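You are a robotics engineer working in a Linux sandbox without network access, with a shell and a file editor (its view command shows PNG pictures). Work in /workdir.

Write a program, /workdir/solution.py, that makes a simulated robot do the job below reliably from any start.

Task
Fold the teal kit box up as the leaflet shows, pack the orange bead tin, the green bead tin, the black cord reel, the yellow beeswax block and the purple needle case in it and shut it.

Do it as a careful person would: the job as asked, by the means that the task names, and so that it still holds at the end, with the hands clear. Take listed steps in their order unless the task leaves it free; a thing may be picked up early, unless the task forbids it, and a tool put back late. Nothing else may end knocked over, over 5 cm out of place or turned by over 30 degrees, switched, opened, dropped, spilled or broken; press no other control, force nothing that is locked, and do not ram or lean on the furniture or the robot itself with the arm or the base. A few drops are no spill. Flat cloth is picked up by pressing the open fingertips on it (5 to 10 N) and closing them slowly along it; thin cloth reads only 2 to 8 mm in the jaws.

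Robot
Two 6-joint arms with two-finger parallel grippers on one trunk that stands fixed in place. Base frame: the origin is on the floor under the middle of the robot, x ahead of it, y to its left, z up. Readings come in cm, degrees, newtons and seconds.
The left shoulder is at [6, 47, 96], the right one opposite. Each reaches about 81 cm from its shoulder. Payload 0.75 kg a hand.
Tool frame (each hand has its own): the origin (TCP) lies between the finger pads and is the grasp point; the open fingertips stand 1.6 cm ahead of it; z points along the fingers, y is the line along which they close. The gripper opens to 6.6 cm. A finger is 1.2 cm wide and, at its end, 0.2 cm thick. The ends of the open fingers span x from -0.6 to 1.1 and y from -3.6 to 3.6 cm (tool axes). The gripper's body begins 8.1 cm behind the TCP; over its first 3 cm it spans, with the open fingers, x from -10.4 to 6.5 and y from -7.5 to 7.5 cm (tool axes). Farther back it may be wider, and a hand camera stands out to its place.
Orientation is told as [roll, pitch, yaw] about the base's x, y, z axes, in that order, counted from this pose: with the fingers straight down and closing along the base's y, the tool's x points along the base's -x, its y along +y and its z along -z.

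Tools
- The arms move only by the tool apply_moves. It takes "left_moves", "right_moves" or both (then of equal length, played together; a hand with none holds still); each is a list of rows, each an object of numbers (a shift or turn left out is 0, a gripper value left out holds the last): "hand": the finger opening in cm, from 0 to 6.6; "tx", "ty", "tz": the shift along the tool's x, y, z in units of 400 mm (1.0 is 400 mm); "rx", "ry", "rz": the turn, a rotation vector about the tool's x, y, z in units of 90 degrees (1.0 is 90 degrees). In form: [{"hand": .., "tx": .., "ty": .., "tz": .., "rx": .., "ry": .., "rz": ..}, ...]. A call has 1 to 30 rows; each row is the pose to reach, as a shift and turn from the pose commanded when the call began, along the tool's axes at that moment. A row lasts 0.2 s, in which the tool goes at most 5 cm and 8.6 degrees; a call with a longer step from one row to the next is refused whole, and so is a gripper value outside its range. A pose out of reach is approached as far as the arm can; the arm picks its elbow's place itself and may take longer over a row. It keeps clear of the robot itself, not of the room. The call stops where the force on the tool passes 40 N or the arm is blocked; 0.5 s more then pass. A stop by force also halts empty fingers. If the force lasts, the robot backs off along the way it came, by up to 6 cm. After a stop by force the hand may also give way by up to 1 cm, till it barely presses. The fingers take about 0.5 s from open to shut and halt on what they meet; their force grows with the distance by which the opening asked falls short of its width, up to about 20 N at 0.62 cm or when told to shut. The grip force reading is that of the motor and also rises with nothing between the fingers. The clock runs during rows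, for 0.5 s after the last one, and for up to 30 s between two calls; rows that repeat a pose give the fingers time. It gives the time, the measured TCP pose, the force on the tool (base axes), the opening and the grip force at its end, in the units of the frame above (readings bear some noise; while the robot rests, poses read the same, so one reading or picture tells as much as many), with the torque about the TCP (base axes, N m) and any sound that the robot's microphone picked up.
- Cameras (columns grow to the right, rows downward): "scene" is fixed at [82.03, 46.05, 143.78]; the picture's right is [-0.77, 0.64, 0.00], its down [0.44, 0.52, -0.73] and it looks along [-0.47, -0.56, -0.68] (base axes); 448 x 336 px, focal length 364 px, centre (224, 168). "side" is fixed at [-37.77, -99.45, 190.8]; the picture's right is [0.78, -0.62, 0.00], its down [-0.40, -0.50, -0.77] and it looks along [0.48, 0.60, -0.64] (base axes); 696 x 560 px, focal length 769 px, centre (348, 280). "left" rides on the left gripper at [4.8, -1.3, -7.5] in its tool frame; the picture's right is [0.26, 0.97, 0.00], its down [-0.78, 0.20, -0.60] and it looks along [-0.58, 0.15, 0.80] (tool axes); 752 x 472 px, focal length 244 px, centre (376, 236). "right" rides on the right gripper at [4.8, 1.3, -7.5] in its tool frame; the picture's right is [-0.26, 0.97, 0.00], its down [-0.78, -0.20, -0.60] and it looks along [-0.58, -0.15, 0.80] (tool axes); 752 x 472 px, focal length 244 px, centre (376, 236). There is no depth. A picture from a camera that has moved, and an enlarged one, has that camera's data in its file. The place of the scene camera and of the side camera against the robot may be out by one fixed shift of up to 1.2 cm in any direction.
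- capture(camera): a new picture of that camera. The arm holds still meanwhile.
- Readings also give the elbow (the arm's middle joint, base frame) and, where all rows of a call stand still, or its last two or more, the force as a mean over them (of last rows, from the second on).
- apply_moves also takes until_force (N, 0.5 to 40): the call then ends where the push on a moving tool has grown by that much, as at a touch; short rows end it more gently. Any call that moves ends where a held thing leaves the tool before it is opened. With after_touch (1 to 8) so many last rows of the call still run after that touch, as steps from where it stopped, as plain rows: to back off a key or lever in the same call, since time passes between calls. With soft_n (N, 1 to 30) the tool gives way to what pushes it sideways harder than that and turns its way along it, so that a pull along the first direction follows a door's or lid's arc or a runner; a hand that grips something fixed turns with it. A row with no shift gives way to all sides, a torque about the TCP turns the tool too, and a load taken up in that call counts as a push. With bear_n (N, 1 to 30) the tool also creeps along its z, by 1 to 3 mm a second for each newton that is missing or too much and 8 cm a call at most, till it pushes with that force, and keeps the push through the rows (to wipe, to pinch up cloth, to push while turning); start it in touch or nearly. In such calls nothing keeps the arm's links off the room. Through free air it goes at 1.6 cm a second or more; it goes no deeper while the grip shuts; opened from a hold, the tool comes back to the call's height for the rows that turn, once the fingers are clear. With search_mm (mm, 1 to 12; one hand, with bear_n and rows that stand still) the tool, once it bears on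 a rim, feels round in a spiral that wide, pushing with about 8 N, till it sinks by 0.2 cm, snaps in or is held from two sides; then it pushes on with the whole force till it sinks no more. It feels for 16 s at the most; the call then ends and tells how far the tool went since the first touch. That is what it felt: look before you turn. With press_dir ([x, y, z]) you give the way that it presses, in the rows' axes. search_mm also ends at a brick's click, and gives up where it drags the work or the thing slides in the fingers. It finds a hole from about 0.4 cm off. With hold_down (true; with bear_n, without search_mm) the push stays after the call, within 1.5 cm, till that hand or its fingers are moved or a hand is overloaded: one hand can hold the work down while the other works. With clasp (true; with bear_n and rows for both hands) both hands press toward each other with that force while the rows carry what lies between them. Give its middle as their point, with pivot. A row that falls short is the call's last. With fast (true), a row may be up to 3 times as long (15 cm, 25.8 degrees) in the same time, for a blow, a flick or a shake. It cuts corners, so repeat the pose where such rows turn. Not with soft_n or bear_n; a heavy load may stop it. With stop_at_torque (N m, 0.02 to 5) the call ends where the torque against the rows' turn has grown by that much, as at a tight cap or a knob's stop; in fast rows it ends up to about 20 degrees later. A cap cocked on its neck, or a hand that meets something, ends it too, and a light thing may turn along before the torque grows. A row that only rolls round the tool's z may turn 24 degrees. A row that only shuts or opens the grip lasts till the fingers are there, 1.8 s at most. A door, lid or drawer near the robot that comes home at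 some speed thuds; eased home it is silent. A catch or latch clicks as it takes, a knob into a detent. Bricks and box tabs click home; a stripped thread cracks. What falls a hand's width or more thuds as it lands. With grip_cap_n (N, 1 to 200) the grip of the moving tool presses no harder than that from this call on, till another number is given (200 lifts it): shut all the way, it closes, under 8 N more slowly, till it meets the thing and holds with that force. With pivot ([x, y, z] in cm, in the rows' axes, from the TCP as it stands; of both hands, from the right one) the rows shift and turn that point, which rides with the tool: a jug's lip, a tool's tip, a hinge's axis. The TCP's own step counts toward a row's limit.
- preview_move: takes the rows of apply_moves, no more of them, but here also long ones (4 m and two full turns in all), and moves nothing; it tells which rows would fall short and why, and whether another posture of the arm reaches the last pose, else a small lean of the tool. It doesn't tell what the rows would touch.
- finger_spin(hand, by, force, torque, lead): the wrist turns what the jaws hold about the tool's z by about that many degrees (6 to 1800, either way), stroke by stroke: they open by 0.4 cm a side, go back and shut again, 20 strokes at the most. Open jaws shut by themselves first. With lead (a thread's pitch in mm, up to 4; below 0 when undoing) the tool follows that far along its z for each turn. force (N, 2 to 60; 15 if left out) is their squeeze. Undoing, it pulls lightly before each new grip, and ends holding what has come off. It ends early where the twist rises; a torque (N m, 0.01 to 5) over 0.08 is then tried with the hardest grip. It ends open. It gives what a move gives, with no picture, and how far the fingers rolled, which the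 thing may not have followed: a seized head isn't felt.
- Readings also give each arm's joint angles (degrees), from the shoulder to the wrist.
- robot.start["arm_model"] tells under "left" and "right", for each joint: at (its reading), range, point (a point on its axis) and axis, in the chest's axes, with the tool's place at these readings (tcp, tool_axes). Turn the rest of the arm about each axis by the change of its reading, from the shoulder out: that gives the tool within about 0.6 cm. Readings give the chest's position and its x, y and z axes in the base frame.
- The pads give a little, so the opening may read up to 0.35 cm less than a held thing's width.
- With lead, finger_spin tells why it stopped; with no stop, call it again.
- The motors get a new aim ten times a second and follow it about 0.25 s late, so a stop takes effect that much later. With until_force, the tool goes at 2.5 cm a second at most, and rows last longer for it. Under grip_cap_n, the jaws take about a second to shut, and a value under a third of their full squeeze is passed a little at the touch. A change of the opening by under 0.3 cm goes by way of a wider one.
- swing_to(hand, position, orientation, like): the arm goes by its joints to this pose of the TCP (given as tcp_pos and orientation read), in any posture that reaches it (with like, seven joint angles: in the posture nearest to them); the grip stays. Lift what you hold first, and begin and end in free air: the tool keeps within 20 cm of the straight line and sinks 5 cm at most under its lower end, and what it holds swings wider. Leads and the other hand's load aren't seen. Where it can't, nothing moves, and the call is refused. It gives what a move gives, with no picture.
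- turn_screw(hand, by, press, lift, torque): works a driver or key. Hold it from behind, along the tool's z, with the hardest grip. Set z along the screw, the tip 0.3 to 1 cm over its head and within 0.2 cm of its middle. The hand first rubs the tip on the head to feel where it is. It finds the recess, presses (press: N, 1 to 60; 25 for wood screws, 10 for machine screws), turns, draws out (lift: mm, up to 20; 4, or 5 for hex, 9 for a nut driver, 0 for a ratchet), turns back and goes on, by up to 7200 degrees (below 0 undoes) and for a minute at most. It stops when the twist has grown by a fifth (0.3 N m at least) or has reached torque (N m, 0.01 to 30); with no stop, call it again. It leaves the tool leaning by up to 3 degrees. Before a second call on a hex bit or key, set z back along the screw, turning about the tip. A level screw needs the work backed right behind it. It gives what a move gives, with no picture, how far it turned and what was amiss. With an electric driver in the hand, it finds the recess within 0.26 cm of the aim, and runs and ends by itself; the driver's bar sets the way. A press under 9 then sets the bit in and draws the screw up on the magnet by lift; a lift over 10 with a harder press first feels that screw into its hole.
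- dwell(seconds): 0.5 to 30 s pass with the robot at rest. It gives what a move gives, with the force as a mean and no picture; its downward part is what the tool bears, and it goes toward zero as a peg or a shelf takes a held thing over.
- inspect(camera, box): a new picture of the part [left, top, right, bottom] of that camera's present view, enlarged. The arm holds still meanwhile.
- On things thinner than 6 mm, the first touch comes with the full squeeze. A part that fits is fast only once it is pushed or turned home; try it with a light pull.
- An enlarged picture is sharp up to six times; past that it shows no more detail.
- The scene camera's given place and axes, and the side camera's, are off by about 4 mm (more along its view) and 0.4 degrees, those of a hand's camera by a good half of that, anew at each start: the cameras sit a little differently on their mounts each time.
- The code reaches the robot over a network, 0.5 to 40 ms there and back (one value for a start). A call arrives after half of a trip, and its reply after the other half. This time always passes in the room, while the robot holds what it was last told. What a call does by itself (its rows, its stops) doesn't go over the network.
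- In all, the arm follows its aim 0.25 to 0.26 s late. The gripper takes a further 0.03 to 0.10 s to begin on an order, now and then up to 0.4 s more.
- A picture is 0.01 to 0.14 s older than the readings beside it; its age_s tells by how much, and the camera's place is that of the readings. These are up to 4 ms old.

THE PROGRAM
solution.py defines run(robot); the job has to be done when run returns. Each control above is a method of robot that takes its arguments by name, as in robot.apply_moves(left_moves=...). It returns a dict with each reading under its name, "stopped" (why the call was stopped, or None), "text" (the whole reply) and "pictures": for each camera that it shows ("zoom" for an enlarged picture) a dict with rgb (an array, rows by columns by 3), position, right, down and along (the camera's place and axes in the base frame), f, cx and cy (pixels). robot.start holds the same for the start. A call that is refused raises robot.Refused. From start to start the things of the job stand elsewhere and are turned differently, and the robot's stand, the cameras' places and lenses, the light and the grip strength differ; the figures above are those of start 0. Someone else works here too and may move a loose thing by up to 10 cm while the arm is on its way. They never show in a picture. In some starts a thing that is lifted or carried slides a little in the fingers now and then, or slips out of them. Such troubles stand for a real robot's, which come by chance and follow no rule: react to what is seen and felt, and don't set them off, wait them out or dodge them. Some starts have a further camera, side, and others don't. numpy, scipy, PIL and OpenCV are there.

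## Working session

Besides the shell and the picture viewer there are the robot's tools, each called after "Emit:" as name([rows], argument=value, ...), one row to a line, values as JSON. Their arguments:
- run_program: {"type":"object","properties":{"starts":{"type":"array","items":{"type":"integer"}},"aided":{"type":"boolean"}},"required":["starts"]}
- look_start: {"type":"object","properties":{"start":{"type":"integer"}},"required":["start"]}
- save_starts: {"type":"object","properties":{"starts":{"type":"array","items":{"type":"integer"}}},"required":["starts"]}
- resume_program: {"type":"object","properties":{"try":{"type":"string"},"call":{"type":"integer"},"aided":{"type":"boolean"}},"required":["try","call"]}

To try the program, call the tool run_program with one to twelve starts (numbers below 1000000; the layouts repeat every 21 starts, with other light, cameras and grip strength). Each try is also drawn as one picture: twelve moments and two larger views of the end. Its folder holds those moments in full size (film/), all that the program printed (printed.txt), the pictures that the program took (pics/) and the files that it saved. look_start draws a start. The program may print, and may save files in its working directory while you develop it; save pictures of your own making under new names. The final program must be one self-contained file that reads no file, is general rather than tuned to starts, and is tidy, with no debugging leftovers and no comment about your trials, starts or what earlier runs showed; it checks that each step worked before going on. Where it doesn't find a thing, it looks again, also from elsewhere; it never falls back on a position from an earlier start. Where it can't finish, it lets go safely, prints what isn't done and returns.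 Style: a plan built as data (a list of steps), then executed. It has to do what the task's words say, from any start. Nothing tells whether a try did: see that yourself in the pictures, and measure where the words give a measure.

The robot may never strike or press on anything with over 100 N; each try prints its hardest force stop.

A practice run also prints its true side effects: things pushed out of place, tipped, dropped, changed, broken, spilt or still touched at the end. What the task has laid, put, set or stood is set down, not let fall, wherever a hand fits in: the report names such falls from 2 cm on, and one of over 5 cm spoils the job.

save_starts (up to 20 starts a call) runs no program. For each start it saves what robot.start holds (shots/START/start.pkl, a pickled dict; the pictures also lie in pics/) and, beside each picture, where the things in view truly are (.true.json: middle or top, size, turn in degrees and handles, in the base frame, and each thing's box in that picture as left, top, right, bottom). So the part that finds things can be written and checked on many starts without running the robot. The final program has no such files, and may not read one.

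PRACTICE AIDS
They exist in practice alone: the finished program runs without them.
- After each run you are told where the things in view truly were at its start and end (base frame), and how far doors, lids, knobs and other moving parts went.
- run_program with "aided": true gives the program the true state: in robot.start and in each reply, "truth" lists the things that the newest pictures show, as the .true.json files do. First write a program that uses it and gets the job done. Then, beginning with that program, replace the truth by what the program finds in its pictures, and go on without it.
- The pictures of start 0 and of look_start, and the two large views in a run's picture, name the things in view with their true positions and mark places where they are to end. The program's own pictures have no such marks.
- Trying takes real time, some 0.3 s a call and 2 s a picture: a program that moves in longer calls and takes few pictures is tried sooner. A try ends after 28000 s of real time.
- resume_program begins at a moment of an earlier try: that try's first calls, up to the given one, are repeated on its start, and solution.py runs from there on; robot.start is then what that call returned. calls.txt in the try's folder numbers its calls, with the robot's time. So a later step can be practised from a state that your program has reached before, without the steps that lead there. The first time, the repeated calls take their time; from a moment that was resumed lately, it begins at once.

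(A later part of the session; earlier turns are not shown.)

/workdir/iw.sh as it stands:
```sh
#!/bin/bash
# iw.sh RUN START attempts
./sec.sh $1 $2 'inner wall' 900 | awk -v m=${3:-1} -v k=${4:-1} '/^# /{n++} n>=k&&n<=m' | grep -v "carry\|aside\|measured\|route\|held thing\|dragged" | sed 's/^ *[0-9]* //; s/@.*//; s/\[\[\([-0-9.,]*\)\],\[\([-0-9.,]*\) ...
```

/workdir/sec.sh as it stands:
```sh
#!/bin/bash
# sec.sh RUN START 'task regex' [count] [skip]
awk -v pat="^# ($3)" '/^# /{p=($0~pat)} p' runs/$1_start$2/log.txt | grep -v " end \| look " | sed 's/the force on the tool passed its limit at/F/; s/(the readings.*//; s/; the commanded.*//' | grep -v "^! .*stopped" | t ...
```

```bash
cd /workdir && ./iw.sh 090 4 2 | cut -c1-120; ./iw.sh 090 6 1| cut -c1-120; ./iw.sh 090 7 1| cut -c1-120; for s in 1 2 3 4 5 6 7; do grep -B2 "^! .*stopped" runs/090_start$s/log.txt | grep -v "^  STOP\|^--" | sed 's/the force on the tool passed its limit at/F/; s/(the readings.*//; s/ | .*//' | cut -c1-90 | paste - - ; done
```

```text
# inner wall call 337 t=631
hold [-0.0,-0.1,-0.1] 23.6 w3.5 g1 F24/2 FW32 WT63 IW0 
upright (-3.9,8.7 0.1,3.5) LS78 LF103 RS75 RF105 w6.5 g2 F-4/25 FW90 WT56 IW0 
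closer (-3.2,8.2 -0.3,4.3) w4.8 g3 F0/24 FW95 WT55 IW0 
roll 146.6 LS78 LF105 RS76 RF105 3 (-3.6,6.8 -0.0,4.3) w4.3 g0 F6/24 FW92 WT55 IW0 
roll 147.3 LS78 LF107 RS77 RF107 6 (-3.6,6.8 -0.1,4.3) w4.3 g0 F20/23 FW93 WT55 IW0 
roll 147.3 LS78 LF105 RS77 RF106 9 (-3.5,6.7 -0.0,4.2) w4.2 g0 F25/24 FW92 WT55 IW0 
roll 147.3 LS78 LF105 RS77 RF105 12 (-3.5,6.7 -0.0,4.2) w4.2 g0 F29/24 FW92 WT55 IW0 
roll 147.3 LS78 LF105 RS77 RF105 15 (-3.5,6.7 -0.0,4.2) w4.2 g0 F32/24 FW92 WT55 IW0 
roll 147.6 LS78 LF106 RS77 RF106 18 (-3.5,6.7 -0.0,4.2) w4.2 g0 F36/25 FW93 WT55 IW0 
STOP stopped in row 2 (left hand): F 40 N 
= est FW55 WT25 IW5 LS67 LF92 LB83 RS66 RF91 RB85 
= tru FW52 WT66 IW1 LS66 LF77 LB83 RS66 RF75 RB85 
# inner wall call 362 t=666
hold [-0.1,-0.3,-0.1] 22.9 w3.5 g0 F23/1 FW52 WT66 IW1 
upright (-3.9,8.7 0.1,3.5) LS66 LF101 RS67 RF102 w6.5 g0 F-4/24 FW84 WT57 IW1 
closer (-3.4,8.2 -0.5,4.3) w4.8 g3 F0/23 FW93 WT54 IW-0 
roll 150.5 LS66 LF103 RS73 RF103 3 (-3.5,6.4 0.1,3.9) w4.4 g0 F2/23 FW85 WT64 IW1 
roll 169.1 LS66 LF101 RS82 RF100 3 (-3.0,5.2 0.7,2.8) w4.4 g2 F5/24 FW76 WT86 IW4 
roll 179.3 LS66 LF109 RS85 RF108 3 (-3.5,4.7 0.4,2.6) w4.5 g3 F10/22 FW82 WT85 IW7 
roll 183.2 LS66 LF112 RS86 RF111 6 (-3.8,4.5 0.2,2.5) w4.5 g3 F11/21 FW85 WT84 IW8 
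roll 184.9 LS66 LF112 RS87 RF112 9 (-3.8,4.4 0.0,2.5) w4.3 g6 F17/21 FW85 WT84 IW10 
roll 187.3 LS66 LF114 RS88 RF114 12 (-3.9,4.3 0.0,2.4) w4.3 g6 F20/21 FW87 WT84 IW11 
roll 189.3 LS66 LF115 RS89 RF115 15 (-3.9,4.1 -0.0,2.3) w4.3 g7 F21/21 FW88 WT84 IW12 
roll 191.5 LS66 LF117 RS91 RF118 18 (-4.0,4.0 -0.0,2.2) w4.3 g7 F23/20 FW89 WT85 IW13 
roll 193.0 LS66 LF118 RS92 RF118 20 (-4.0,3.9 -0.0,2.2) w4.4 g8 F26/22 FW90 WT85 IW14 
roll 193.6 LS66 LF117 RS92 RF118 20 (-4.0,3.8 -0.1,2.2) w4.2 g16 F30/22 FW89 WT85 IW15 
roll 193.8 LS66 LF117 RS92 RF117 20 (-4.0,3.8 -0.0,2.2) w4.2 g15 F32/21 FW89 WT84 IW16 
roll 194.2 LS66 LF116 RS92 RF117 20 (-4.0,3.8 -0.0,2.2) w4.2 g15 F32/22 FW89 WT84 IW16 
roll 194.3 LS66 LF116 RS92 RF116 20 (-4.0,3.8 -0.0,2.2) w4.2 g14 F33/22 FW89 WT84 IW17 
roll 194.5 LS66 LF116 RS92 RF116 20 (-4.0,3.8 -0.0,2.2) w4.2 g14 F34/22 FW89 WT84 IW17 
STOP stopped in row 4 (left hand): F 40 N 
= est FW55 WT49 IW59 LS84 LF102 LB82 RS82 RF58 RB86 
= tru FW52 WT67 IW41 LS83 LF82 LB82 RS82 RF81 RB85 
# inner wall call 343 t=609
hold [-0.1,-0.1,-0.4] 23.1 w3.5 g0 F23/2 FW30 WT63 IW1 
upright (-3.8,8.6 0.2,3.4) LS80 LF104 RS75 RF107 w6.6 g0 F-6/24 FW92 WT55 IW1 
closer (-3.2,8.0 -0.2,4.2) w4.8 g4 F-2/26 FW97 WT54 IW1 
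roll 159.2 LS80 LF108 RS80 RF107 3 (-3.2,5.8 0.4,3.3) w4.4 g0 F-2/23 FW90 WT67 IW2 
roll 166.5 LS80 LF109 RS81 RF108 6 (-3.3,5.4 0.5,3.0) w4.5 g4 F11/22 FW90 WT66 IW10 
roll 174.1 LS80 LF112 RS82 RF112 9 (-3.6,5.0 0.4,2.8) w4.6 g4 F15/22 FW93 WT64 IW16 
roll 181.7 LS80 LF112 RS83 RF111 12 (-3.6,4.6 0.4,2.5) w4.6 g4 F21/22 FW92 WT57 IW32 
roll 184.1 LS80 LF112 RS84 RF111 15 (-3.5,4.5 0.5,2.5) w4.6 g5 F27/22 FW92 WT56 IW36 
roll 186.3 LS80 LF111 RS84 RF110 18 (-3.5,4.4 0.3,2.5) w4.2 g6 F29/22 FW92 WT55 IW39 
roll 188.9 LS80 LF111 RS85 RF110 20 (-3.4,4.2 0.3,2.5) w4.2 g5 F36/21 FW92 WT53 IW44 
roll 192.3 LS80 LF110 RS85 RF109 20 (-3.4,4.1 0.4,2.4) w4.2 g5 F36/22 FW92 WT51 IW50 
STOP stopped in row 2 (left hand): F 40 N 
= est FW52 WT51 IW40 LS84 LF98 LB69 RS82 RF100 RB71 
= tru FW51 WT66 IW24 LS84 LF82 LB69 RS82 RF81 RB71 
# inner wall call 408 t=724
hold [-0.0,-0.1,-0.3] 22.2 w3.4 g0 F22/4 FW27 WT70 IW0 
upright (-3.9,8.7 0.1,3.6) LS80 LF106 RS80 RF106 w6.5 g0 F7/23 FW92 WT60 IW0 
closer (-2.8,7.2 0.1,3.4) w4.8 g0 F7/21 FW93 WT60 IW0 
roll 167.5 LS80 LF102 RS85 RF103 3 (-3.2,5.3 0.3,2.9) w4.3 g0 F-2/22 FW91 WT73 IW3 
roll 198.9 LS80 LF92 RS90 RF90 3 (-3.4,3.7 0.4,1.6) w4.4 g1 F-0/20 FW89 WT97 IW7 
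roll 225.7 LS80 LF90 RS90 RF90 3 (-2.3,2.8 0.7,1.6) w3.3 g3 F3/24 FW89 WT98 IW28 
narrow (-2.8,0.7 0.6,0.4) LS90 LF89 RS90 RF89 w3.5 g24 F3/25 FW85 WT76 IW61 
squeeze (-2.1,0.2 0.6,0.2) w2.8 g21 F-2/24 FW86 WT66 IW83 
lift (-2.8,1.4 0.6,0.2) w3.7 g25 F1/23 FW82 WT47 IW87 
rock (-1.5,0.1 0.7,0.1) w2.2 g25 F2/22 FW88 WT51 IW105 
lift (-1.4,0.6 0.5,-0.0) w2.0 g24 F-3/22 FW90 WT38 IW123 
rock (-1.3,0.1 0.8,0.1) w2.2 g25 F5/19 FW88 WT47 IW110 
lift (-1.2,0.6 0.6,0.0) w2.0 g24 F-3/19 FW90 WT36 IW126 
rock (-1.2,0.1 0.9,0.1) w2.1 g25 F4/17 FW88 WT44 IW113 
lift (-1.2,0.6 0.6,0.0) w1.9 g23 F-4/19 FW90 WT34 IW129 
rock (-1.1,0.1 0.9,0.1) w2.1 g25 F4/18 FW88 WT42 IW115 
lift (-1.1,0.6 0.7,0.0) w1.9 g22 F-3/20 FW90 WT32 IW130 
rock (-1.1,0.1 1.0,0.1) w2.1 g25 F5/17 FW89 WT41 IW117 
lift (-1.0,0.6 0.7,0.0) w1.9 g21 F-4/19 FW90 WT32 IW131 
rock (-1.0,0.2 1.0,0.2) w2.0 g25 F3/18 FW89 WT40 IW118 
lift (-1.0,0.6 0.7,0.0) w1.9 g20 F-4/19 FW91 WT32 IW131 
rock (-1.0,0.2 1.0,0.2) w2.0 g25 F4/16 FW89 WT38 IW120 
lift (-0.9,0.6 0.8,0.0) w1.8 g20 F-5/19 FW91 WT31 IW132 
rock (-0.9,0.2 1.0,0.1) w2.0 g24 F1/17 FW89 WT37 IW121 
lift (-1.0,0.6 0.7,0.0) w1.8 g20 F-4/19 FW91 WT31 IW132 
rock (-0.9,0.1 1.0,0.1) w2.0 g24 F3/17 FW89 WT36 IW122 
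lift (-0.9,0.6 0.8,0.0) w1.8 g20 F-4/18 FW91 WT32 IW131 
rock (-0.9,0.1 1.0,0.1) w2.0 g23 F3/16 FW89 WT36 IW123 
lift (-0.9,0.6 0.8,0.0) w1.8 g20 F-4/19 FW91 WT32 IW131 
rock (-0.9,0.1 1.0,0.1) w2.0 g23 F4/17 FW89 WT35 IW124 
lift (-0.9,0.6 0.8,0.0) w1.8 g20 F-4/19 FW91 WT32 IW131 
rock (-0.9,0.2 1.0,0.1) w1.9 g23 F4/17 FW90 WT34 IW124 
= est FW53 WT45 IW71 LS85 LF100 LB84 RS86 RF73 RB86 
= tru FW51 WT50 IW68 LS86 LF84 LB85 RS86 RF84 RB86 
  159 down [-0.1,0.07,0.04] w6.60 g0 F18/-0	! left front ear: stopped in row 29 (left hand): F 40 N 
  42 route [46.0,24.0,-130.0] 3.18 52.22 1 w6.59 g0 F-3/3	! left side: stopped in row 19 (left hand): F 40 N 
  54 route [46.0,24.0,-130.0] 3.18 41.16 1 w6.59 g0 F-2/-0	! left side: stopped in row 20 (left hand): F 40 N 
  210 down [-0.23,0.23,-0.28] w6.57 g0 F19/0	! left front ear: stopped in row 27 (left hand): F 42 N 
  299 shut [[-1.67,0.13],[4.52,-0.13]] w6.19 g10 F22/-0	! wall top: stopped in row 23 (left hand): F 44 N 
  149 stroke 2.40 [[-4.17,0.25],[-2.33,1.58]] w2.27 g4 F22/0	! right side: stopped in row 2 (left hand): F 40 N 
  265 shut [[-1.39,0.15],[4.26,0.22]] w5.65 g10 F19/0	! wall top: stopped in row 29 (left hand): F 40 N 
  938 lead 132 [[-8.06,11.44],[-5.5,11.7]] LB86 LW98 RB88 RW98  w2.57 g2 F8/23	! lid: stopped in row 2 (left hand): F 40 N 
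  352 roll 147.61 LS78 LF106 RS77 RF106  18 [[-3.53,6.71],[-0.09,4.28]] w4.22 g0 F36/25	! inner wall: stopped in row 2 (left hand): F 40 N 
  387 roll 194.51 LS66 LF116 RS92 RF116  20 [[-4.0,3.83],[-0.07,2.26]] w4.24 g14 F34/22	! inner wall: stopped in row 4 (left hand): F 40 N 
  544 tilt [[-2.32,0.16],[0.76,0.97]] w3.19 g0 F21/-0	! flap: stopped in row 2 (left hand): F 49 N 
  255 shut [[-2.86,0.13],[3.64,-0.12]] w6.51 g10 F19/-0	! wall top: stopped in row 24 (left hand): F 43 N 
  414 tilt [[-2.4,0.22],[0.77,1.05]] w3.28 g0 F21/-0	! right wing: stopped in row 2 (left hand): F 48 N 
  241 shut [[-2.01,0.13],[4.19,-0.11]] w6.21 g10 F17/-0	! wall top: stopped in row 24 (left hand): F 41 N 
  360 roll 192.31 LS80 LF110 RS85 RF109  20 [[-3.44,4.1],[0.48,2.42]] w4.26 g5 F36/22	! inner wall: stopped in row 2 (left hand): F 40 N 
  943 lead 132 [[-7.6,11.56],[-5.01,11.79]] LB86 LW90 RB88 RW98  w2.60 g3 F11/18	! lid: stopped in row 2 (left hand): F 40 N 
  144 shut [[-2.77,0.09],[3.37,-0.18]] w6.14 g12 F20/1	! right side: stopped in row 21 (left hand): F 40 N 
  623 tilt [[-2.34,0.16],[0.75,0.97]] w3.20 g0 F22/0	! flap: stopped in row 2 (left hand): F 49 N 
```

```bash
cd /workdir && wc -l src/* && cat src/d_tasks.py
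```

```text
   349 src/a_core.py
   341 src/b_box.py
   243 src/c_room.py
   585 src/d_tasks.py
   546 src/e_job.py
  2064 total


# ---------------------------------------------------------------- the tasks

class Section:
    """The upright plane across a crease; a spot in it is (outward from the crease, above the table).

    At a positive tilt the hand leans inward and its outer finger is the higher one.
    `flip` is 1 or -1 and tells which way round the hand is turned.
    """

    def __init__(self, box, at, out, flip):
        self.box, self.origin, self.out, self.flip = box, box.at(*at), box.axes @ [*out, 0], flip

    def middle(self, spot, tilt, grip=None, press=0, offset=0):
        rot = turn(np.cross(self.out, UP) * tilt) @ aim_tool(-UP, -self.out * self.flip)
        return Way(self.origin + self.out * spot[0] + UP * spot[1], rot, TIPS + Y * self.flip * offset, grip, -UP * press)

    def inner(self, spot, tilt, width, press=0):
        return self.middle(spot, tilt, width, press, width / 2)

    def outer(self, spot, tilt, width, press=0):
        return self.middle(spot, tilt, width, press, -width / 2)

    def astride(self, inner, outer, press=0):
        line = np.subtract(outer, inner)
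        return self.middle(inner + line / 2, bearing(line), norm(line), press)

    def tips(self, arm):
        """Where the inner and the outer fingertip really are."""
        points = [arm.where(TIPS + Y * self.flip * side * arm.width / 2).point for side in (1, -1)]
        return (np.array(points) - self.origin) @ np.column_stack([self.out, UP])


def along_card(*links, face=CARD / 2):
    """The spot on the card's outer face at the end of (length, angle) links from a crease."""
    spot, direction = np.array([0, CARD / 2]), 0
    for length, angle in links:
        direction += angle
        spot = spot + length * heading(direction)
    return spot + face * heading(direction - 90)


UPRIGHT = 80  # only the tabs keep the front wall steeper than this
LOCKED = {'front wall': 89.5, 'wall top': 83, 'inner wall': 96,
          'left side': 89.5, 'right side': 89.5, 'left front ear': 90, 'right front ear': 90}


def sprung_back(peak):
    """The angle at which a crease comes to rest after it was bent this far."""
    return 0.58 * (peak - 13)


class Task:
    """Something to be done to the box, attempted until `done` holds for what the cameras show.

    `course` gives, for each arm, the waypoints that decide where the box has to stand,
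    and `outcome` the angles that the creases should have afterwards. Things in its way
    are put `ASIDE` so far from the middle of the workplace.
    """
    choices, outcome, tries = (1, -1), {}, 4
    KEEP_FREE, ASIDE = np.zeros((0, 3)), 43

    def course(self, box, choice):
        return {}


class Fold(Task):
    """Turns a panel up and well past its goal, so that it springs back to it.

    That takes up to three goes: cracking the flat crease, turning the panel over in a pinch,
    and pressing it down farther than a pinching hand can lean.
    """
    tries, SPAN, STEEP, PINCHED, MARGIN = 10, 6.3, 42, 132, -0.45

    def __init__(self, name, at, out, length, peak, least):
        self.name, self.at, self.out, self.length = name, at, out, length
        self.peak, self.least, self.dwell = peak, least, 0
        self.outcome = {name: sprung_back(peak)}

    def angle(self, box):
        return sum(box[name] for name in self.outcome)

    def done(self, job):
        return self.angle(job.box) >= self.least

    def course(self, box, flip):
        section, length, pinched = Section(box, self.at, self.out, flip), self.length, min(self.peak, self.PINCHED)
        return {'left': [section.outer((length + 1, 8), -4, self.SPAN), section.outer((length + 1, 0.3), -22, 4),
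                         section.outer((length + 0.5, 0), -4, self.SPAN), section.inner((length - self.SPAN, CARD), self.STEEP, 5.6),
                         section.outer(along_card((length - 1.6, pinched)), pinched - 90, 0.3),
                         *[section.inner((-4.8, CARD), self.STEEP, 2.5)] * (self.peak > pinched)]}

    def attempt(self, job, flip):
        section, angle = Section(job.box, self.at, self.out, flip), self.angle(job.box)
        if angle < 17:
            self.crack(job, section, angle)
            return {self.name: 27}
        if angle < 55 or self.peak <= self.PINCHED:
            peak = self.turn_over(job, section, angle)
        else:
            peak = self.press_over(job, section, angle)
        if peak == self.peak:
            self.least, self.dwell = self.least - 2, min(30, self.dwell + 10)
        return {self.name: sprung_back(peak)}

    def crack(self, job, section, angle):
        """The inner finger holds the card down; the outer one bears on the edge and levers it up."""
        arm, span = job.left, self.SPAN
        edge = along_card((self.length, angle))[0]
        reach, tilt = edge + 0.6, -2.4
        job.travel(arm, section.outer((reach, 8), -4.5, span))
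        arm.move(section.outer((reach, 1), -4.5, span))
        arm.move(section.outer((reach, 0.15), -4.5, span), step=0.4, hold=1)
        arm.bear(section.outer((reach, 0), -4.5, span), press=2, hold=2)
        for nudge in (1.2, 0.5, 0.5, 0.5):
            if section.tips(arm)[1, 0] < edge:
                break
            arm.bear(*[section.outer((reach - nudge * t, 0), -4.5, span) for t in (0.3, 0.6, 1)], press=2, hold=2)
            reach -= nudge
        pin = (reach - span, CARD)
        arm.bear(section.outer((reach, 0), -3.4, span), section.inner(pin, tilt, span), press=10, hold=1)
        for steepest in (14, self.STEEP) if angle < 6 else (self.STEEP,):
            for _ in range(3):
                arm.bear(section.inner(pin, tilt, span), press=20, hold=3)
                step = np.diff(section.tips(arm)[:, 1])[0] + CARD - 0.02
                if abs(step) < 0.05:
                    break
                tilt -= np.clip(np.degrees(step / span), -1, 1)
            arm.bear(section.inner(pin, tilt, span).opened(edge + self.MARGIN), press=20, hold=5, grip_cap_n=12)
            job.note('shut', section.tips(arm))
            behind = span - self.length
            arm.bear(*[section.inner((pin[0], CARD + 0.2 * sin(max(t, 0))), t,
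                                     behind * cos(t) + np.sqrt(self.length ** 2 - (behind * sin(t)) ** 2)).opened(None)
                       for t in (*(tilt + np.arange(0.7, 3, 0.7)), *np.arange(2, steepest + 2.5, 2.5))], press=20, hold=4)
            job.note('tilt', section.tips(arm))
            pin = (section.tips(arm)[0, 0], CARD)
            if steepest < self.STEEP:
                arm.bear(section.inner(pin, steepest, WIDE), section.inner(pin, tilt + 1, WIDE), press=20, hold=1)
                span = WIDE
        arm.bear(arm.way.opened(None), press=5, hold=3)
        arm.bear(*[section.inner(pin, self.STEEP, width) for width in np.linspace(arm.width, WIDE, 6)], press=5)
        arm.rise(9)

    def turn_over(self, job, section, angle):
        """Scoops up the raised edge, pinches the panel, turns it and eases it back."""
        arm, edge, peak = job.left, along_card((self.length, angle)), min(self.peak, self.PINCHED)
        first = np.clip(angle + 35, 68, 90)
        low, tilt = max(0.3, edge[1] - 1.9 * sin(first)), first - 90
        hold_at = self.length - (edge[1] - low) / sin(first)
        scoop = (edge[0] - (edge[1] - low) / np.tan(np.radians(first - 5)) - 0.2, low)

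        def pinched(at_angle, force):
            return section.outer(along_card((hold_at, at_angle)), at_angle - 90, 0.3, force).opened(0)

        job.travel(arm, section.outer(edge + (1.5, 6), tilt, 4))
        arm.move(section.outer((edge[0] + 1.2, edge[1] + 3), tilt, 4), section.outer((edge[0] + 1, low + 1.2), tilt, 4))
        arm.move(section.outer((edge[0] + 0.6, low), tilt, 4), section.outer(scoop, tilt, 4), step=0.4, hold=1)
        job.note('scoop', section.tips(arm))
        arm.move(*[section.outer(scoop, tilt, width) for width in (3.1, 2.2, 1.4)],
                 section.outer(np.add(scoop, (0, 0.2)), tilt, 1).opened(0), hold=1, grip_cap_n=200)
        job.note('grip', section.tips(arm))
        arm.move(*[pinched(a, 3) for a in np.linspace(first, peak, 9)], hold=1)
        job.note('turned', section.tips(arm))
        if self.dwell and peak == self.peak:
            arm.wait(self.dwell)
        arm.move(*[pinched(a, 1) for a in np.linspace(peak, sprung_back(peak) + 8, 8)])
        arm.move(pinched(sprung_back(peak) + 8, 0).opened(4.5), hold=1)
        arm.rise(9)
        return peak

    def press_over(self, job, section, angle):
        """The inner finger holds the card down far behind the crease; the outer one closes on the panel."""
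        arm, edge, peak = job.left, along_card((self.length, angle)), self.peak
        pin = (max(edge[0] + 0.3 - WIDE, -5), CARD)
        angles = np.linspace(angle, peak, 80)
        edges = np.array([along_card((self.length, a)) for a in angles]) - pin
        up_pad = np.interp(angles, [angle, angle + 30], [edges[0, 1], 1.2])
        tilts = np.minimum(self.STEEP, bearing(edges.T) - np.degrees(np.arcsin(up_pad / norm(edges, axis=1))))
        by_pad = np.sum(edges.T * (heading(tilts) - 0.087 * heading(tilts + 90)), 0)
        by_tip = np.sum(edges.T * heading(angles - 90), 0) / np.maximum(0.5, cos(angles - 90 - tilts))
        widths = np.where(angles > tilts + 85, np.maximum(by_pad, by_tip), by_pad)
        rows = np.cumsum(np.maximum(abs(np.gradient(tilts)) / 2.5, abs(np.gradient(widths)) / 0.2))
        picks, narrowest = np.searchsorted(rows, np.arange(rows[-1], 0, -1)[::-1]), widths[-1] - 0.3
        grips = narrowest + np.floor(np.maximum(0, widths - 0.7 - narrowest) / 0.32) * 0.32

        above = section.outer((edge[0] + 0.6, 8), 0, WIDE)
        job.travel(arm, above)
        arm.move(above, section.outer((edge[0] + 0.6, 1.5), 0, WIDE))
        arm.move(section.inner((pin[0], 0.45), 0, WIDE), step=0.5, hold=1)
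        arm.bear(section.inner(pin, 0, WIDE), press=18, hold=3)
        arm.bear(section.inner(pin, 0, widths[0]).opened(grips[0]), press=18, hold=1, grip_cap_n=18)
        job.note('shut', section.tips(arm))
        arm.bear(*[section.inner((pin[0], CARD + 0.2 * sin(tilts[i])), tilts[i], widths[i]).opened(grips[i]) for i in picks],
                 press=18, hold=4)
        job.note('stroke', widths[-1], section.tips(arm))
        if self.dwell:
            arm.wait(self.dwell)
        pin = (section.tips(arm)[0, 0], CARD)
        arm.bear(arm.way.opened(None), press=10, hold=2)
        arm.bear(*[section.inner(pin, tilts[-1], width) for width in np.arange(WIDE, arm.width, -0.6)[::-1]],
                 section.inner(pin, 12, WIDE), press=10, hold=1)
        arm.rise(9)
        return peak


class WallTop(Fold):
    """Works the crease above the front wall, as only its spring drives the tabs into their slots later.

    The inner wall's own crease has to stay stiff for that, so the panel is pressed over by its edge, never pinched.
    """
    tries, PINCHED, MARGIN = 12, 70, 0.5

    def __init__(self):
        super().__init__('wall top', (0, -10.7), (0, -1), 4.8, 122, 51)
        self.outcome = {'wall top': 56, 'inner wall': 0}

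    def attempt(self, job, flip):
        section, angle = Section(job.box, self.at, self.out, flip), self.angle(job.box)
        if angle < 21:
            self.crack(job, section, angle)
            return {'wall top': 10 + angle, 'inner wall': 0}
        self.press_over(job, section, angle)
        self.least -= angle > 42
        return self.outcome


class Ear(Task):
    """One fingertip stands on the base like a compass's point; the other sweeps the ear in."""
    tries, PIVOT = 7, (1.7, -4.0)
    SWEEP = densify([(136, 6.6, -16, 9), (105, 6.6, -16, 9), (80, 6.6, 3, 10), (76, 6.2, 6, 10), (66, 5.0, 13, 9),
                     (56, 3.7, 16, 9), (43, 2.0, 18, 8), (27, 0.6, 20, -4)], (5.1, 0.48, 5, 4.1))

    def __init__(self, side, end, least, dwell):
        self.name, self.least, self.dwell = f'{side} {end} ear', least, dwell
        self.corner = np.array([-1 if side == 'left' else 1, -1 if end == 'front' else 1])
        self.outcome = {self.name: least + 3}

    def done(self, job):
        return job.box[self.name] >= self.least

    def ways(self, box, flip):
        inward, onward = box.axes @ X * -self.corner[0], box.axes @ Y * self.corner[1]
        pivot = box.at(*self.corner * (8.65, 6.1)) + inward * self.PIVOT[0] + onward * self.PIVOT[1]
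        ways = []
        for angle, width, lean, tilt in self.SWEEP:
            out, ahead = inward * cos(angle) + onward * sin(angle), inward * sin(angle) - onward * cos(angle)
            rot = turn(np.cross(out, UP) * tilt) @ turn(np.cross(UP, ahead) * lean) @ aim_tool(-UP, -out * flip)
            ways.append(Way(pivot + UP * (0.3 + 0.6 * abs(sin(lean))), rot, TIPS + Y * flip * width / 2, width))
        return ways

    def course(self, box, flip):
        ways = self.ways(box, flip)
        return {'left': [ways[0].shifted(UP * 8), *ways[::6], ways[-1]]}

    def attempt(self, job, flip):
        arm, ways = job.left, self.ways(job.box, flip)
        begin = 0 if job.box[self.name] < 15 else min(10, int(job.box[self.name] / 9))
        job.travel(arm, ways[begin].shifted(UP * 8))
        arm.move(ways[begin].shifted(UP * 1.5))
        arm.move(ways[begin], step=0.6, hold=1)
        arm.bear(ways[begin], press=20, hold=3)
        job.note('down', arm.where(ways[begin].tip).point - ways[begin].point)
        arm.bear(*ways[begin + 1:], press=20, hold=2)
        job.note('swept')
        if self.dwell:
            arm.wait(self.dwell)
        arm.bear(*ways[:14:-1], press=14)
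        arm.rise(9)
        self.least, self.dwell = self.least - 1.5, min(30, self.dwell + 12)
        return self.outcome


class SteadiedTask(Task):
    """Work for the left hand at a crease, while the right hand holds the box down from the other end."""

    def hold(self, box):
        along = box.axes @ [0, sin(self.SLANT), -cos(self.SLANT)]
        rot = max((aim_tool(along, box.axes @ X * flip) for flip in (1, -1)), key=lambda rot: rot[2, 0])
        return Way(box.at(*self.HOLD_AT), rot, TIPS - X * 0.6, 3.5)

    def section(self, box, flip):
        return Section(box, self.CREASE, (0, np.sign(self.CREASE[1])), flip)

    def course(self, box, flip):
        hold = self.hold(box)
        return {'right': [hold.shifted(UP * 4 - 3 * hold.rot[:, 2]), hold], 'left': self.left_course(self.section(box, flip))}

    def attempt(self, job, flip):
        arm, hold = job.right, self.hold(job.box)
        job.travel(arm, hold.shifted(UP * 4 - 3 * hold.rot[:, 2]))
        for _ in range(3):
            arm.settle(hold.shifted(UP * 0.8), within=0.08, tries=4)
            arm.move(hold.pushing(-UP * self.PRESS), hold=2)
            job.note('hold', arm.where(hold.tip).point - hold.point, arm.load)
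            if arm.where(hold.tip).point[2] > hold.point[2] - 0.8:
                break
            arm.move(hold.shifted(UP * 0.8))
            hold = hold.shifted(job.box.axes @ Y * 0.45)
        else:
            raise Trouble('the right hand finds no hold on the box')
        expected = self.work(job, self.section(job.box, flip))
        self.leave(job)
        return expected or self.outcome

    @staticmethod
    def leave(job, aside=0):
        """Takes the right hand off the box, if it is still there."""
        hold = job.right.way.pushing(ZERO)
        if job.right.way.force.any():
            clear = hold.shifted(UP * 1.2 - 5 * hold.rot[:, 2])
            job.right.move(hold.shifted(UP * 0.8), clear, clear.shifted(np.array([0.3, -1, 0.2]) * aside), step=4)


class FrontTask(SteadiedTask):
    CREASE, HOLD_AT, SLANT, PRESS = (0, -6.4), (0, 3.9, CARD), -38, 13
    CHAIN = ('front wall', 'wall top', 'inner wall')


class RaiseFront(FrontTask):
    """Lifts the front wall by the inner wall, which stands up from its edge, till a fingertip fits under it."""
    name, outcome, tries = 'front wall', {'front wall': 30}, 5

    def done(self, job):
        return job.box['front wall'] > 19

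    @staticmethod
    def pinch(section, wall, top, total, at=2.4, grip=0):
        return section.outer(along_card((4.3, wall), (0.65, top), (at, total - wall - top)), total - 90, 0.3).opened(grip)

    def left_course(self, section):
        return [self.pinch(section, 0, 55, 58, 8), self.pinch(section, 0, 55, 58), self.pinch(section, 62, 40, 106)]

    def work(self, job, section):
        arm, (wall, top, inner) = job.left, (job.box[name] for name in self.CHAIN)
        total = wall + top + inner
        job.travel(arm, self.pinch(section, wall, top, total, 8).shifted(UP), alone=False)
        arm.move(*[self.pinch(section, wall, top, total, at, 3.5) for at in (6, 2.4)], hold=1)
        arm.move(self.pinch(section, wall, top, total), hold=2, grip_cap_n=200)
        job.note('grip', section.tips(arm))
        for poses in (((wall, total, 0), (25, 106, 3)), ((25, 106, 3), (62, 106, 5))):
            arm.move(*[self.pinch(section, w, top, t).pushing(-section.out * push) for w, t, push in densify(poses, (5, 6, 9))], hold=2)
            job.note('lifted', section.tips(arm))
        arm.move(*[self.pinch(section, w, top, t) for w, t in np.linspace((62, 106), (30, 30 + top + inner), 6)])
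        arm.move(self.pinch(section, 30, top, 30 + top + inner, grip=4.5), hold=1)
        arm.rise(13)


class RollOver(FrontTask):
    """Pushes the front wall upright, rolls the inner wall over the ears and squeezes its tabs into their slots."""
    name, outcome, tries = 'inner wall', LOCKED, 7
    HINGE, LEAN, DEPTH = np.array([-0.45, 4.75]), -52, 0.6

    def done(self, job):
        return job.box['front wall'] > UPRIGHT

    def left_course(self, section):
        return [*self.shove(section, 30)[::3], *[section.outer((0, height), 0, 3) for height in (self.DEPTH, 10)]]

    def shove(self, section, wall):
        """Waypoints on which the outer fingertip pushes a half-raised front wall upright."""
        fingers = heading(90 + self.LEAN)
        spot = along_card((4.3, wall)) - fingers * 0.9 if wall < 38 else along_card((3.4, wall))
        return [*[section.outer(spot + shift, self.LEAN, WIDE) for shift in ((1.2, 0) + 6 * fingers, (1.2, 0), (0, 0))],
                *[section.outer(along_card((3.4, angle)), self.LEAN, WIDE).pushing(-section.out * (angle - 30) / 15)
                  for angle in np.linspace(max(wall, 38) + 5, 90, 9)]]

    def rolling(self, section, direction, press):
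        """The outer fingertip is on the front wall, the inner one on the inner wall, which points in a direction."""
        inner = self.HINGE + 3 * heading(direction)
        outer = np.array([np.interp(direction, [205, 235], [0.4, 0.1]), np.interp(direction, [160, 195, 235], [3.3, 2.2, 1.7])])
        return section.inner(inner, min(-8, bearing(outer - inner)), norm(outer - inner), press)

    def work(self, job, section):
        arm, press, ways = job.left, 3, self.shove(section, job.box['front wall'])
        job.travel(arm, ways[0], alone=False)
        arm.settle(*ways[1:], within=0.3, tries=2, step=1.2)
        job.note('upright', section.tips(arm))
        arm.move(*[section.outer(along_card((3.4, 90)), self.LEAN, width).pushing(ways[-1].force) for width in (6, 5.4, 4.8)], hold=1)
        job.note('closer', section.tips(arm))
        arm.trim = np.zeros(6)
        arm.move(self.rolling(section, 160, 1).pushing(-section.out * 2), step=0.6, angle=4, hold=1)
        for _ in range(14):
            direction = bearing(section.tips(arm)[0] - self.HINGE) % 360
            job.note('roll', direction, press, section.tips(arm))
            if direction > 225:
                break
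            if direction < 145:
                raise Trouble("the inner wall doesn't come over")
            arm.move(self.rolling(section, direction + 13, press), step=0.5, angle=4, hold=1)
            press = min(20, press + 3 * (bearing(section.tips(arm)[0] - self.HINGE) % 360 < direction + 8))
        return self.lock(job, section)

    def lock(self, job, section):
        """Rocks the squeezing hand, which lifts the tabs over the base till they drop into their slots."""
        arm = job.left
        arm.heard.clear()

        def clicks():
            return ' '.join(arm.heard).count('click')

        def squeezing(tilt, press, pull=0):
            way = section.outer((0.05, self.DEPTH), tilt, max(0.8, arm.width - 0.4)).opened(0)
            return way.pushing(section.out * pull - UP * press)

        arm.settle(section.outer((0.05, self.DEPTH), -5, 2.55, 4), within=0.3, tries=1, grip_cap_n=200)
        job.note('narrow', section.tips(arm))
        arm.move(squeezing(0, 2), hold=3)
        job.note('squeeze', section.tips(arm))
        for count in range(12):
            if clicks() > 1:
                break
            if arm.width > 1.1:
                arm.move(squeezing(-19, 3, min(7, 3 + count)), angle=4, hold=3 + count, grip_cap_n=200)
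                job.note('lift', section.tips(arm))
                arm.move(squeezing(0, 3, min(7, 3 + count)), angle=4, hold=2)
            else:
                arm.move(squeezing(-3, 0), hold=3, grip_cap_n=7)
                job.note('ease', section.tips(arm))
                arm.move(squeezing(3, 8), angle=2, hold=3)
            job.note('rock', section.tips(arm))
        arm.move(section.middle((-0.45, self.DEPTH + 0.4), 0, 4), hold=1, grip_cap_n=200)
        arm.rise(12)
        return self.outcome if clicks() else dict(zip(self.CHAIN, (52, 58, 45)))


class BackTask(SteadiedTask):
    CREASE, HOLD_AT, SLANT, PRESS = (-3.5, 6.4), (5.6, -5.95, 4.5), 54, 12


class RaiseBack(BackTask):
    """Lifts the lid by its flap till the back wall stands upright, and eases it back.

    No thing may lie behind the lid by then, as it would have to be carried high over it.
    """
    name, outcome = 'back wall', {'back wall': 46, 'lid': 3}
    KEEP_FREE, ASIDE = grid_points((-39, 10), (27, 21), 3, 0).reshape(-1, 3), 0

    def done(self, job):
        return job.box['back wall'] >= 35

    @staticmethod
    def flap(section, lift, direction, at, grip=None):
        return section.middle(along_card((16.15, lift), (at, direction - lift), face=0), direction - 90, grip)

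    def left_course(self, section):
        return [self.flap(section, *pose) for pose in ((0, 58, 8), (0, 58, 1.9), (46, 98, 1.9), (100, 140, 1.9))]

    def work(self, job, section):
        arm, box = job.left, job.box
        lift = bearing(along_card((4.35, box['back wall']), (11.8, box['lid'])))
        direction = max(58, box['back wall'] + box['lid'] + box['flap'])
        job.travel(arm, self.flap(section, lift, direction, 8).shifted(UP * 2), alone=False)
        arm.move(self.flap(section, lift, direction, 5.5, 3), self.flap(section, lift, direction, 1.9, 3), hold=1)
        arm.move(self.flap(section, lift, direction, 1.9, 0), hold=2)
        job.note('grip', section.tips(arm))
        arm.move(*[self.flap(section, *pose, 1.9) for pose in np.linspace((lift, direction), (100, 140), 20)], hold=6)
        job.note('raised', section.tips(arm))
        arm.move(*[self.flap(section, *pose, 1.9) for pose in np.linspace((100, 140), (48, 101), 10)])
        arm.move(self.flap(section, 48, 101, 1.9, 4), hold=1)
        arm.move(self.flap(section, 48, 101, 8, WIDE))


class Shut(BackTask):
    """Pushes the lid over from behind, pinches the flap in under it, leads it down into the box and presses it home.

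    The flap is bent in while the lid stands steep, as the back wall would give way to that later.
    """
    name, outcome = 'lid', {'back wall': 89, 'lid': 93, 'flap': 86}
    ON_LID, ON_FLAP, BENT, STEEP = 2.6, 2.3, 118, 118
    HOME = (((-11.9, 5.15), (-9.1, 6.0)), ((-12.8, 5.3), (-9.15, 5.4)), ((-12.9, 5.4), (-9.2, 4.6)))

    def done(self, job):
        return job.box['back wall'] > 78 and job.box['back wall'] + job.box['lid'] > 174 and job.box['flap'] > 60

    def spots(self, box, direction, flap):
        """The fingertips' spots on the flap and on the lid, and their crease, with the lid pushed round to a direction."""
        wall, lid = box['back wall'], box['lid']
        wall = min(90, wall + (direction - wall - lid) * 1.15 / (1 + 0.7 * (18 + lid) / (18 + wall)))
        links = (4.35, wall), (11.8, direction - wall)
        return along_card(*links, (self.ON_FLAP, flap)), along_card(*links, (-self.ON_LID, 0)), along_card(*links)

    def behind(self, section, direction, width=WIDE):
        inner, outer, crease = self.spots(section.box, direction, max(35, section.box['flap']))
        tilt = np.interp(direction, [80, 105], [0, max(-48, bearing(outer - inner) - 8)])
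        return section.outer(outer if direction > 90 else crease - (0, self.ON_LID), tilt, width)

    def pinch(self, section, direction, flap=BENT):
        way = section.astride(*self.spots(section.box, direction, flap)[:2], press=1.5)
        return way.opened(way.grip - np.interp(flap, [55, 105], [0, 0.25]))

    def left_course(self, section):
        return [self.behind(section, 46).shifted(UP * 9), *[self.behind(section, angle) for angle in (46, 80, 105, self.STEEP)],
                *[self.pinch(section, angle) for angle in (self.STEEP, 144, 168)], section.astride(*self.HOME[-1])]

    def bend_flap(self, job, section, direction):
        """Gets the flap and the lid between the fingertips, bent so far that they don't slip out."""
        arm, first = job.left, self.behind(section, direction)
        for count in range(3):
            arm.settle(first, within=0.15, tries=2)
            job.note('over', section.tips(arm))
            ways = [self.pinch(section, direction, flap) for flap in np.linspace(section.box['flap'], self.BENT, 200)]
            ways = [min(ways, key=lambda way: abs(way.grip - grip)) for grip in np.arange(ways[-1].grip, ways[0].grip, 0.34)[::-1]]
            arm.move(self.behind(section, direction, ways[0].grip + 0.7), hold=1)
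            for way in ways:
                arm.move(way.shifted(-UP * 0.2 * count), hold=1)
                job.note('bend', section.tips(arm))
            if arm.squeeze > 2.5:
                return
        raise Trouble('the flap slips from the fingers')

    def lead(self, job, section, first, last):
        arm = job.left
        arm.settle(*[self.pinch(section, angle).opened(None) for angle in np.linspace(first, last, 7)], within=0.25, tries=1)
        job.note('lead', last, section.tips(arm))
        if arm.squeeze < 1.5 or norm(arm.where().point - arm.way.point) > 1:
            raise Trouble("the lid doesn't follow the fingers")

    def work(self, job, section):
        arm, first = job.left, job.box['back wall'] + job.box['lid']
        steep, start = max(self.STEEP, first + 8), self.behind(section, first).shifted(section.out * 1.4)
        job.travel(arm, start.shifted(-10 * start.rot[:, 2]), alone=False)
        arm.move(start, *[self.behind(section, angle) for angle in np.linspace(first, steep, 20)])
        self.bend_flap(job, section, steep)
        self.lead(job, section, steep, 132)
        self.lead(job, section, 132, 144)
        self.leave(job, 18)
        self.lead(job, section, 144, 158)
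        self.lead(job, section, 158, 168)
        for spots in self.HOME:
            arm.settle(section.astride(*spots, press=4), within=0.25, tries=1)
            job.note('home', section.tips(arm))
        arm.move(arm.way.shifted(-UP * 0.4).pushing(-UP * 11), hold=2)
        arm.wait(8)
        job.note('pressed', section.tips(arm))
        arm.move(arm.way.shifted(UP * 1.5).pushing(ZERO), hold=1)
        arm.rise(18)


class Pack(Task):
    """Puts a thing in its slot, by way of a nearer spot on the table if need be."""
    tries = 7

    def __init__(self, thing):
        self.thing, self.name = thing, thing.name

    def done(self, job):
        return job.inside(self.thing)

    def attempt(self, job, _):
        x, y, angle = self.thing.slot
        slots = np.array([(*job.box.at(x, y)[:2], job.box.place[2] + angle + half, 0) for half in (0, 180)])
        if not job.transfer(self.thing, slots, CARD):
            spots = job.free_spots(self.thing, job.box.points(FACES))
            spots[:, 3] += norm(spots[:, :2] - (33, job.box.place[1] - 4), axis=1) / 2
            if not job.transfer(self.thing, spots, 0):
                raise Trouble(f'no hand can take the {self.name}')
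        return {}


def side_panel(side):
    sign = -1 if side == 'left' else 1
    return Fold(f'{side} side', (8.65 * sign, 0), (sign, 0), 4.35, 152, 83)


def wing(side):
    sign = -1 if side == 'left' else 1
    return Fold(f'{side} wing', (8.2 * sign, 18), (sign, 0), 3.55, 159, 87)


def make_plan():
    """The leaflet's steps and the packing; within a step the order is free."""
    sides = ('left', 'right')
    return [
        ('raise the sides', [side_panel(side) for side in sides]),
        ('turn the ears in', [Ear(side, 'front', 73, 0) for side in sides] + [Ear(side, 'back', 84, 12) for side in sides]),
        ('crease the wall top', [WallTop()]),
        ('raise the front wall', [RaiseFront()]),
        ('roll the inner wall over', [RollOver()]),
        ('turn the wings and the flap in', [wing(side) for side in sides]
         + [Fold('flap', (0, 22.55), (0, 1), 3.6, 110, 48)] + [Ear(side, 'back', 77, 12) for side in sides]),
        ('raise the back wall', [RaiseBack()]),
        *[(f'pack the {thing.name}', [Pack(thing)]) for thing in THINGS],
        ('shut the lid', [Shut()]),
    ]
```

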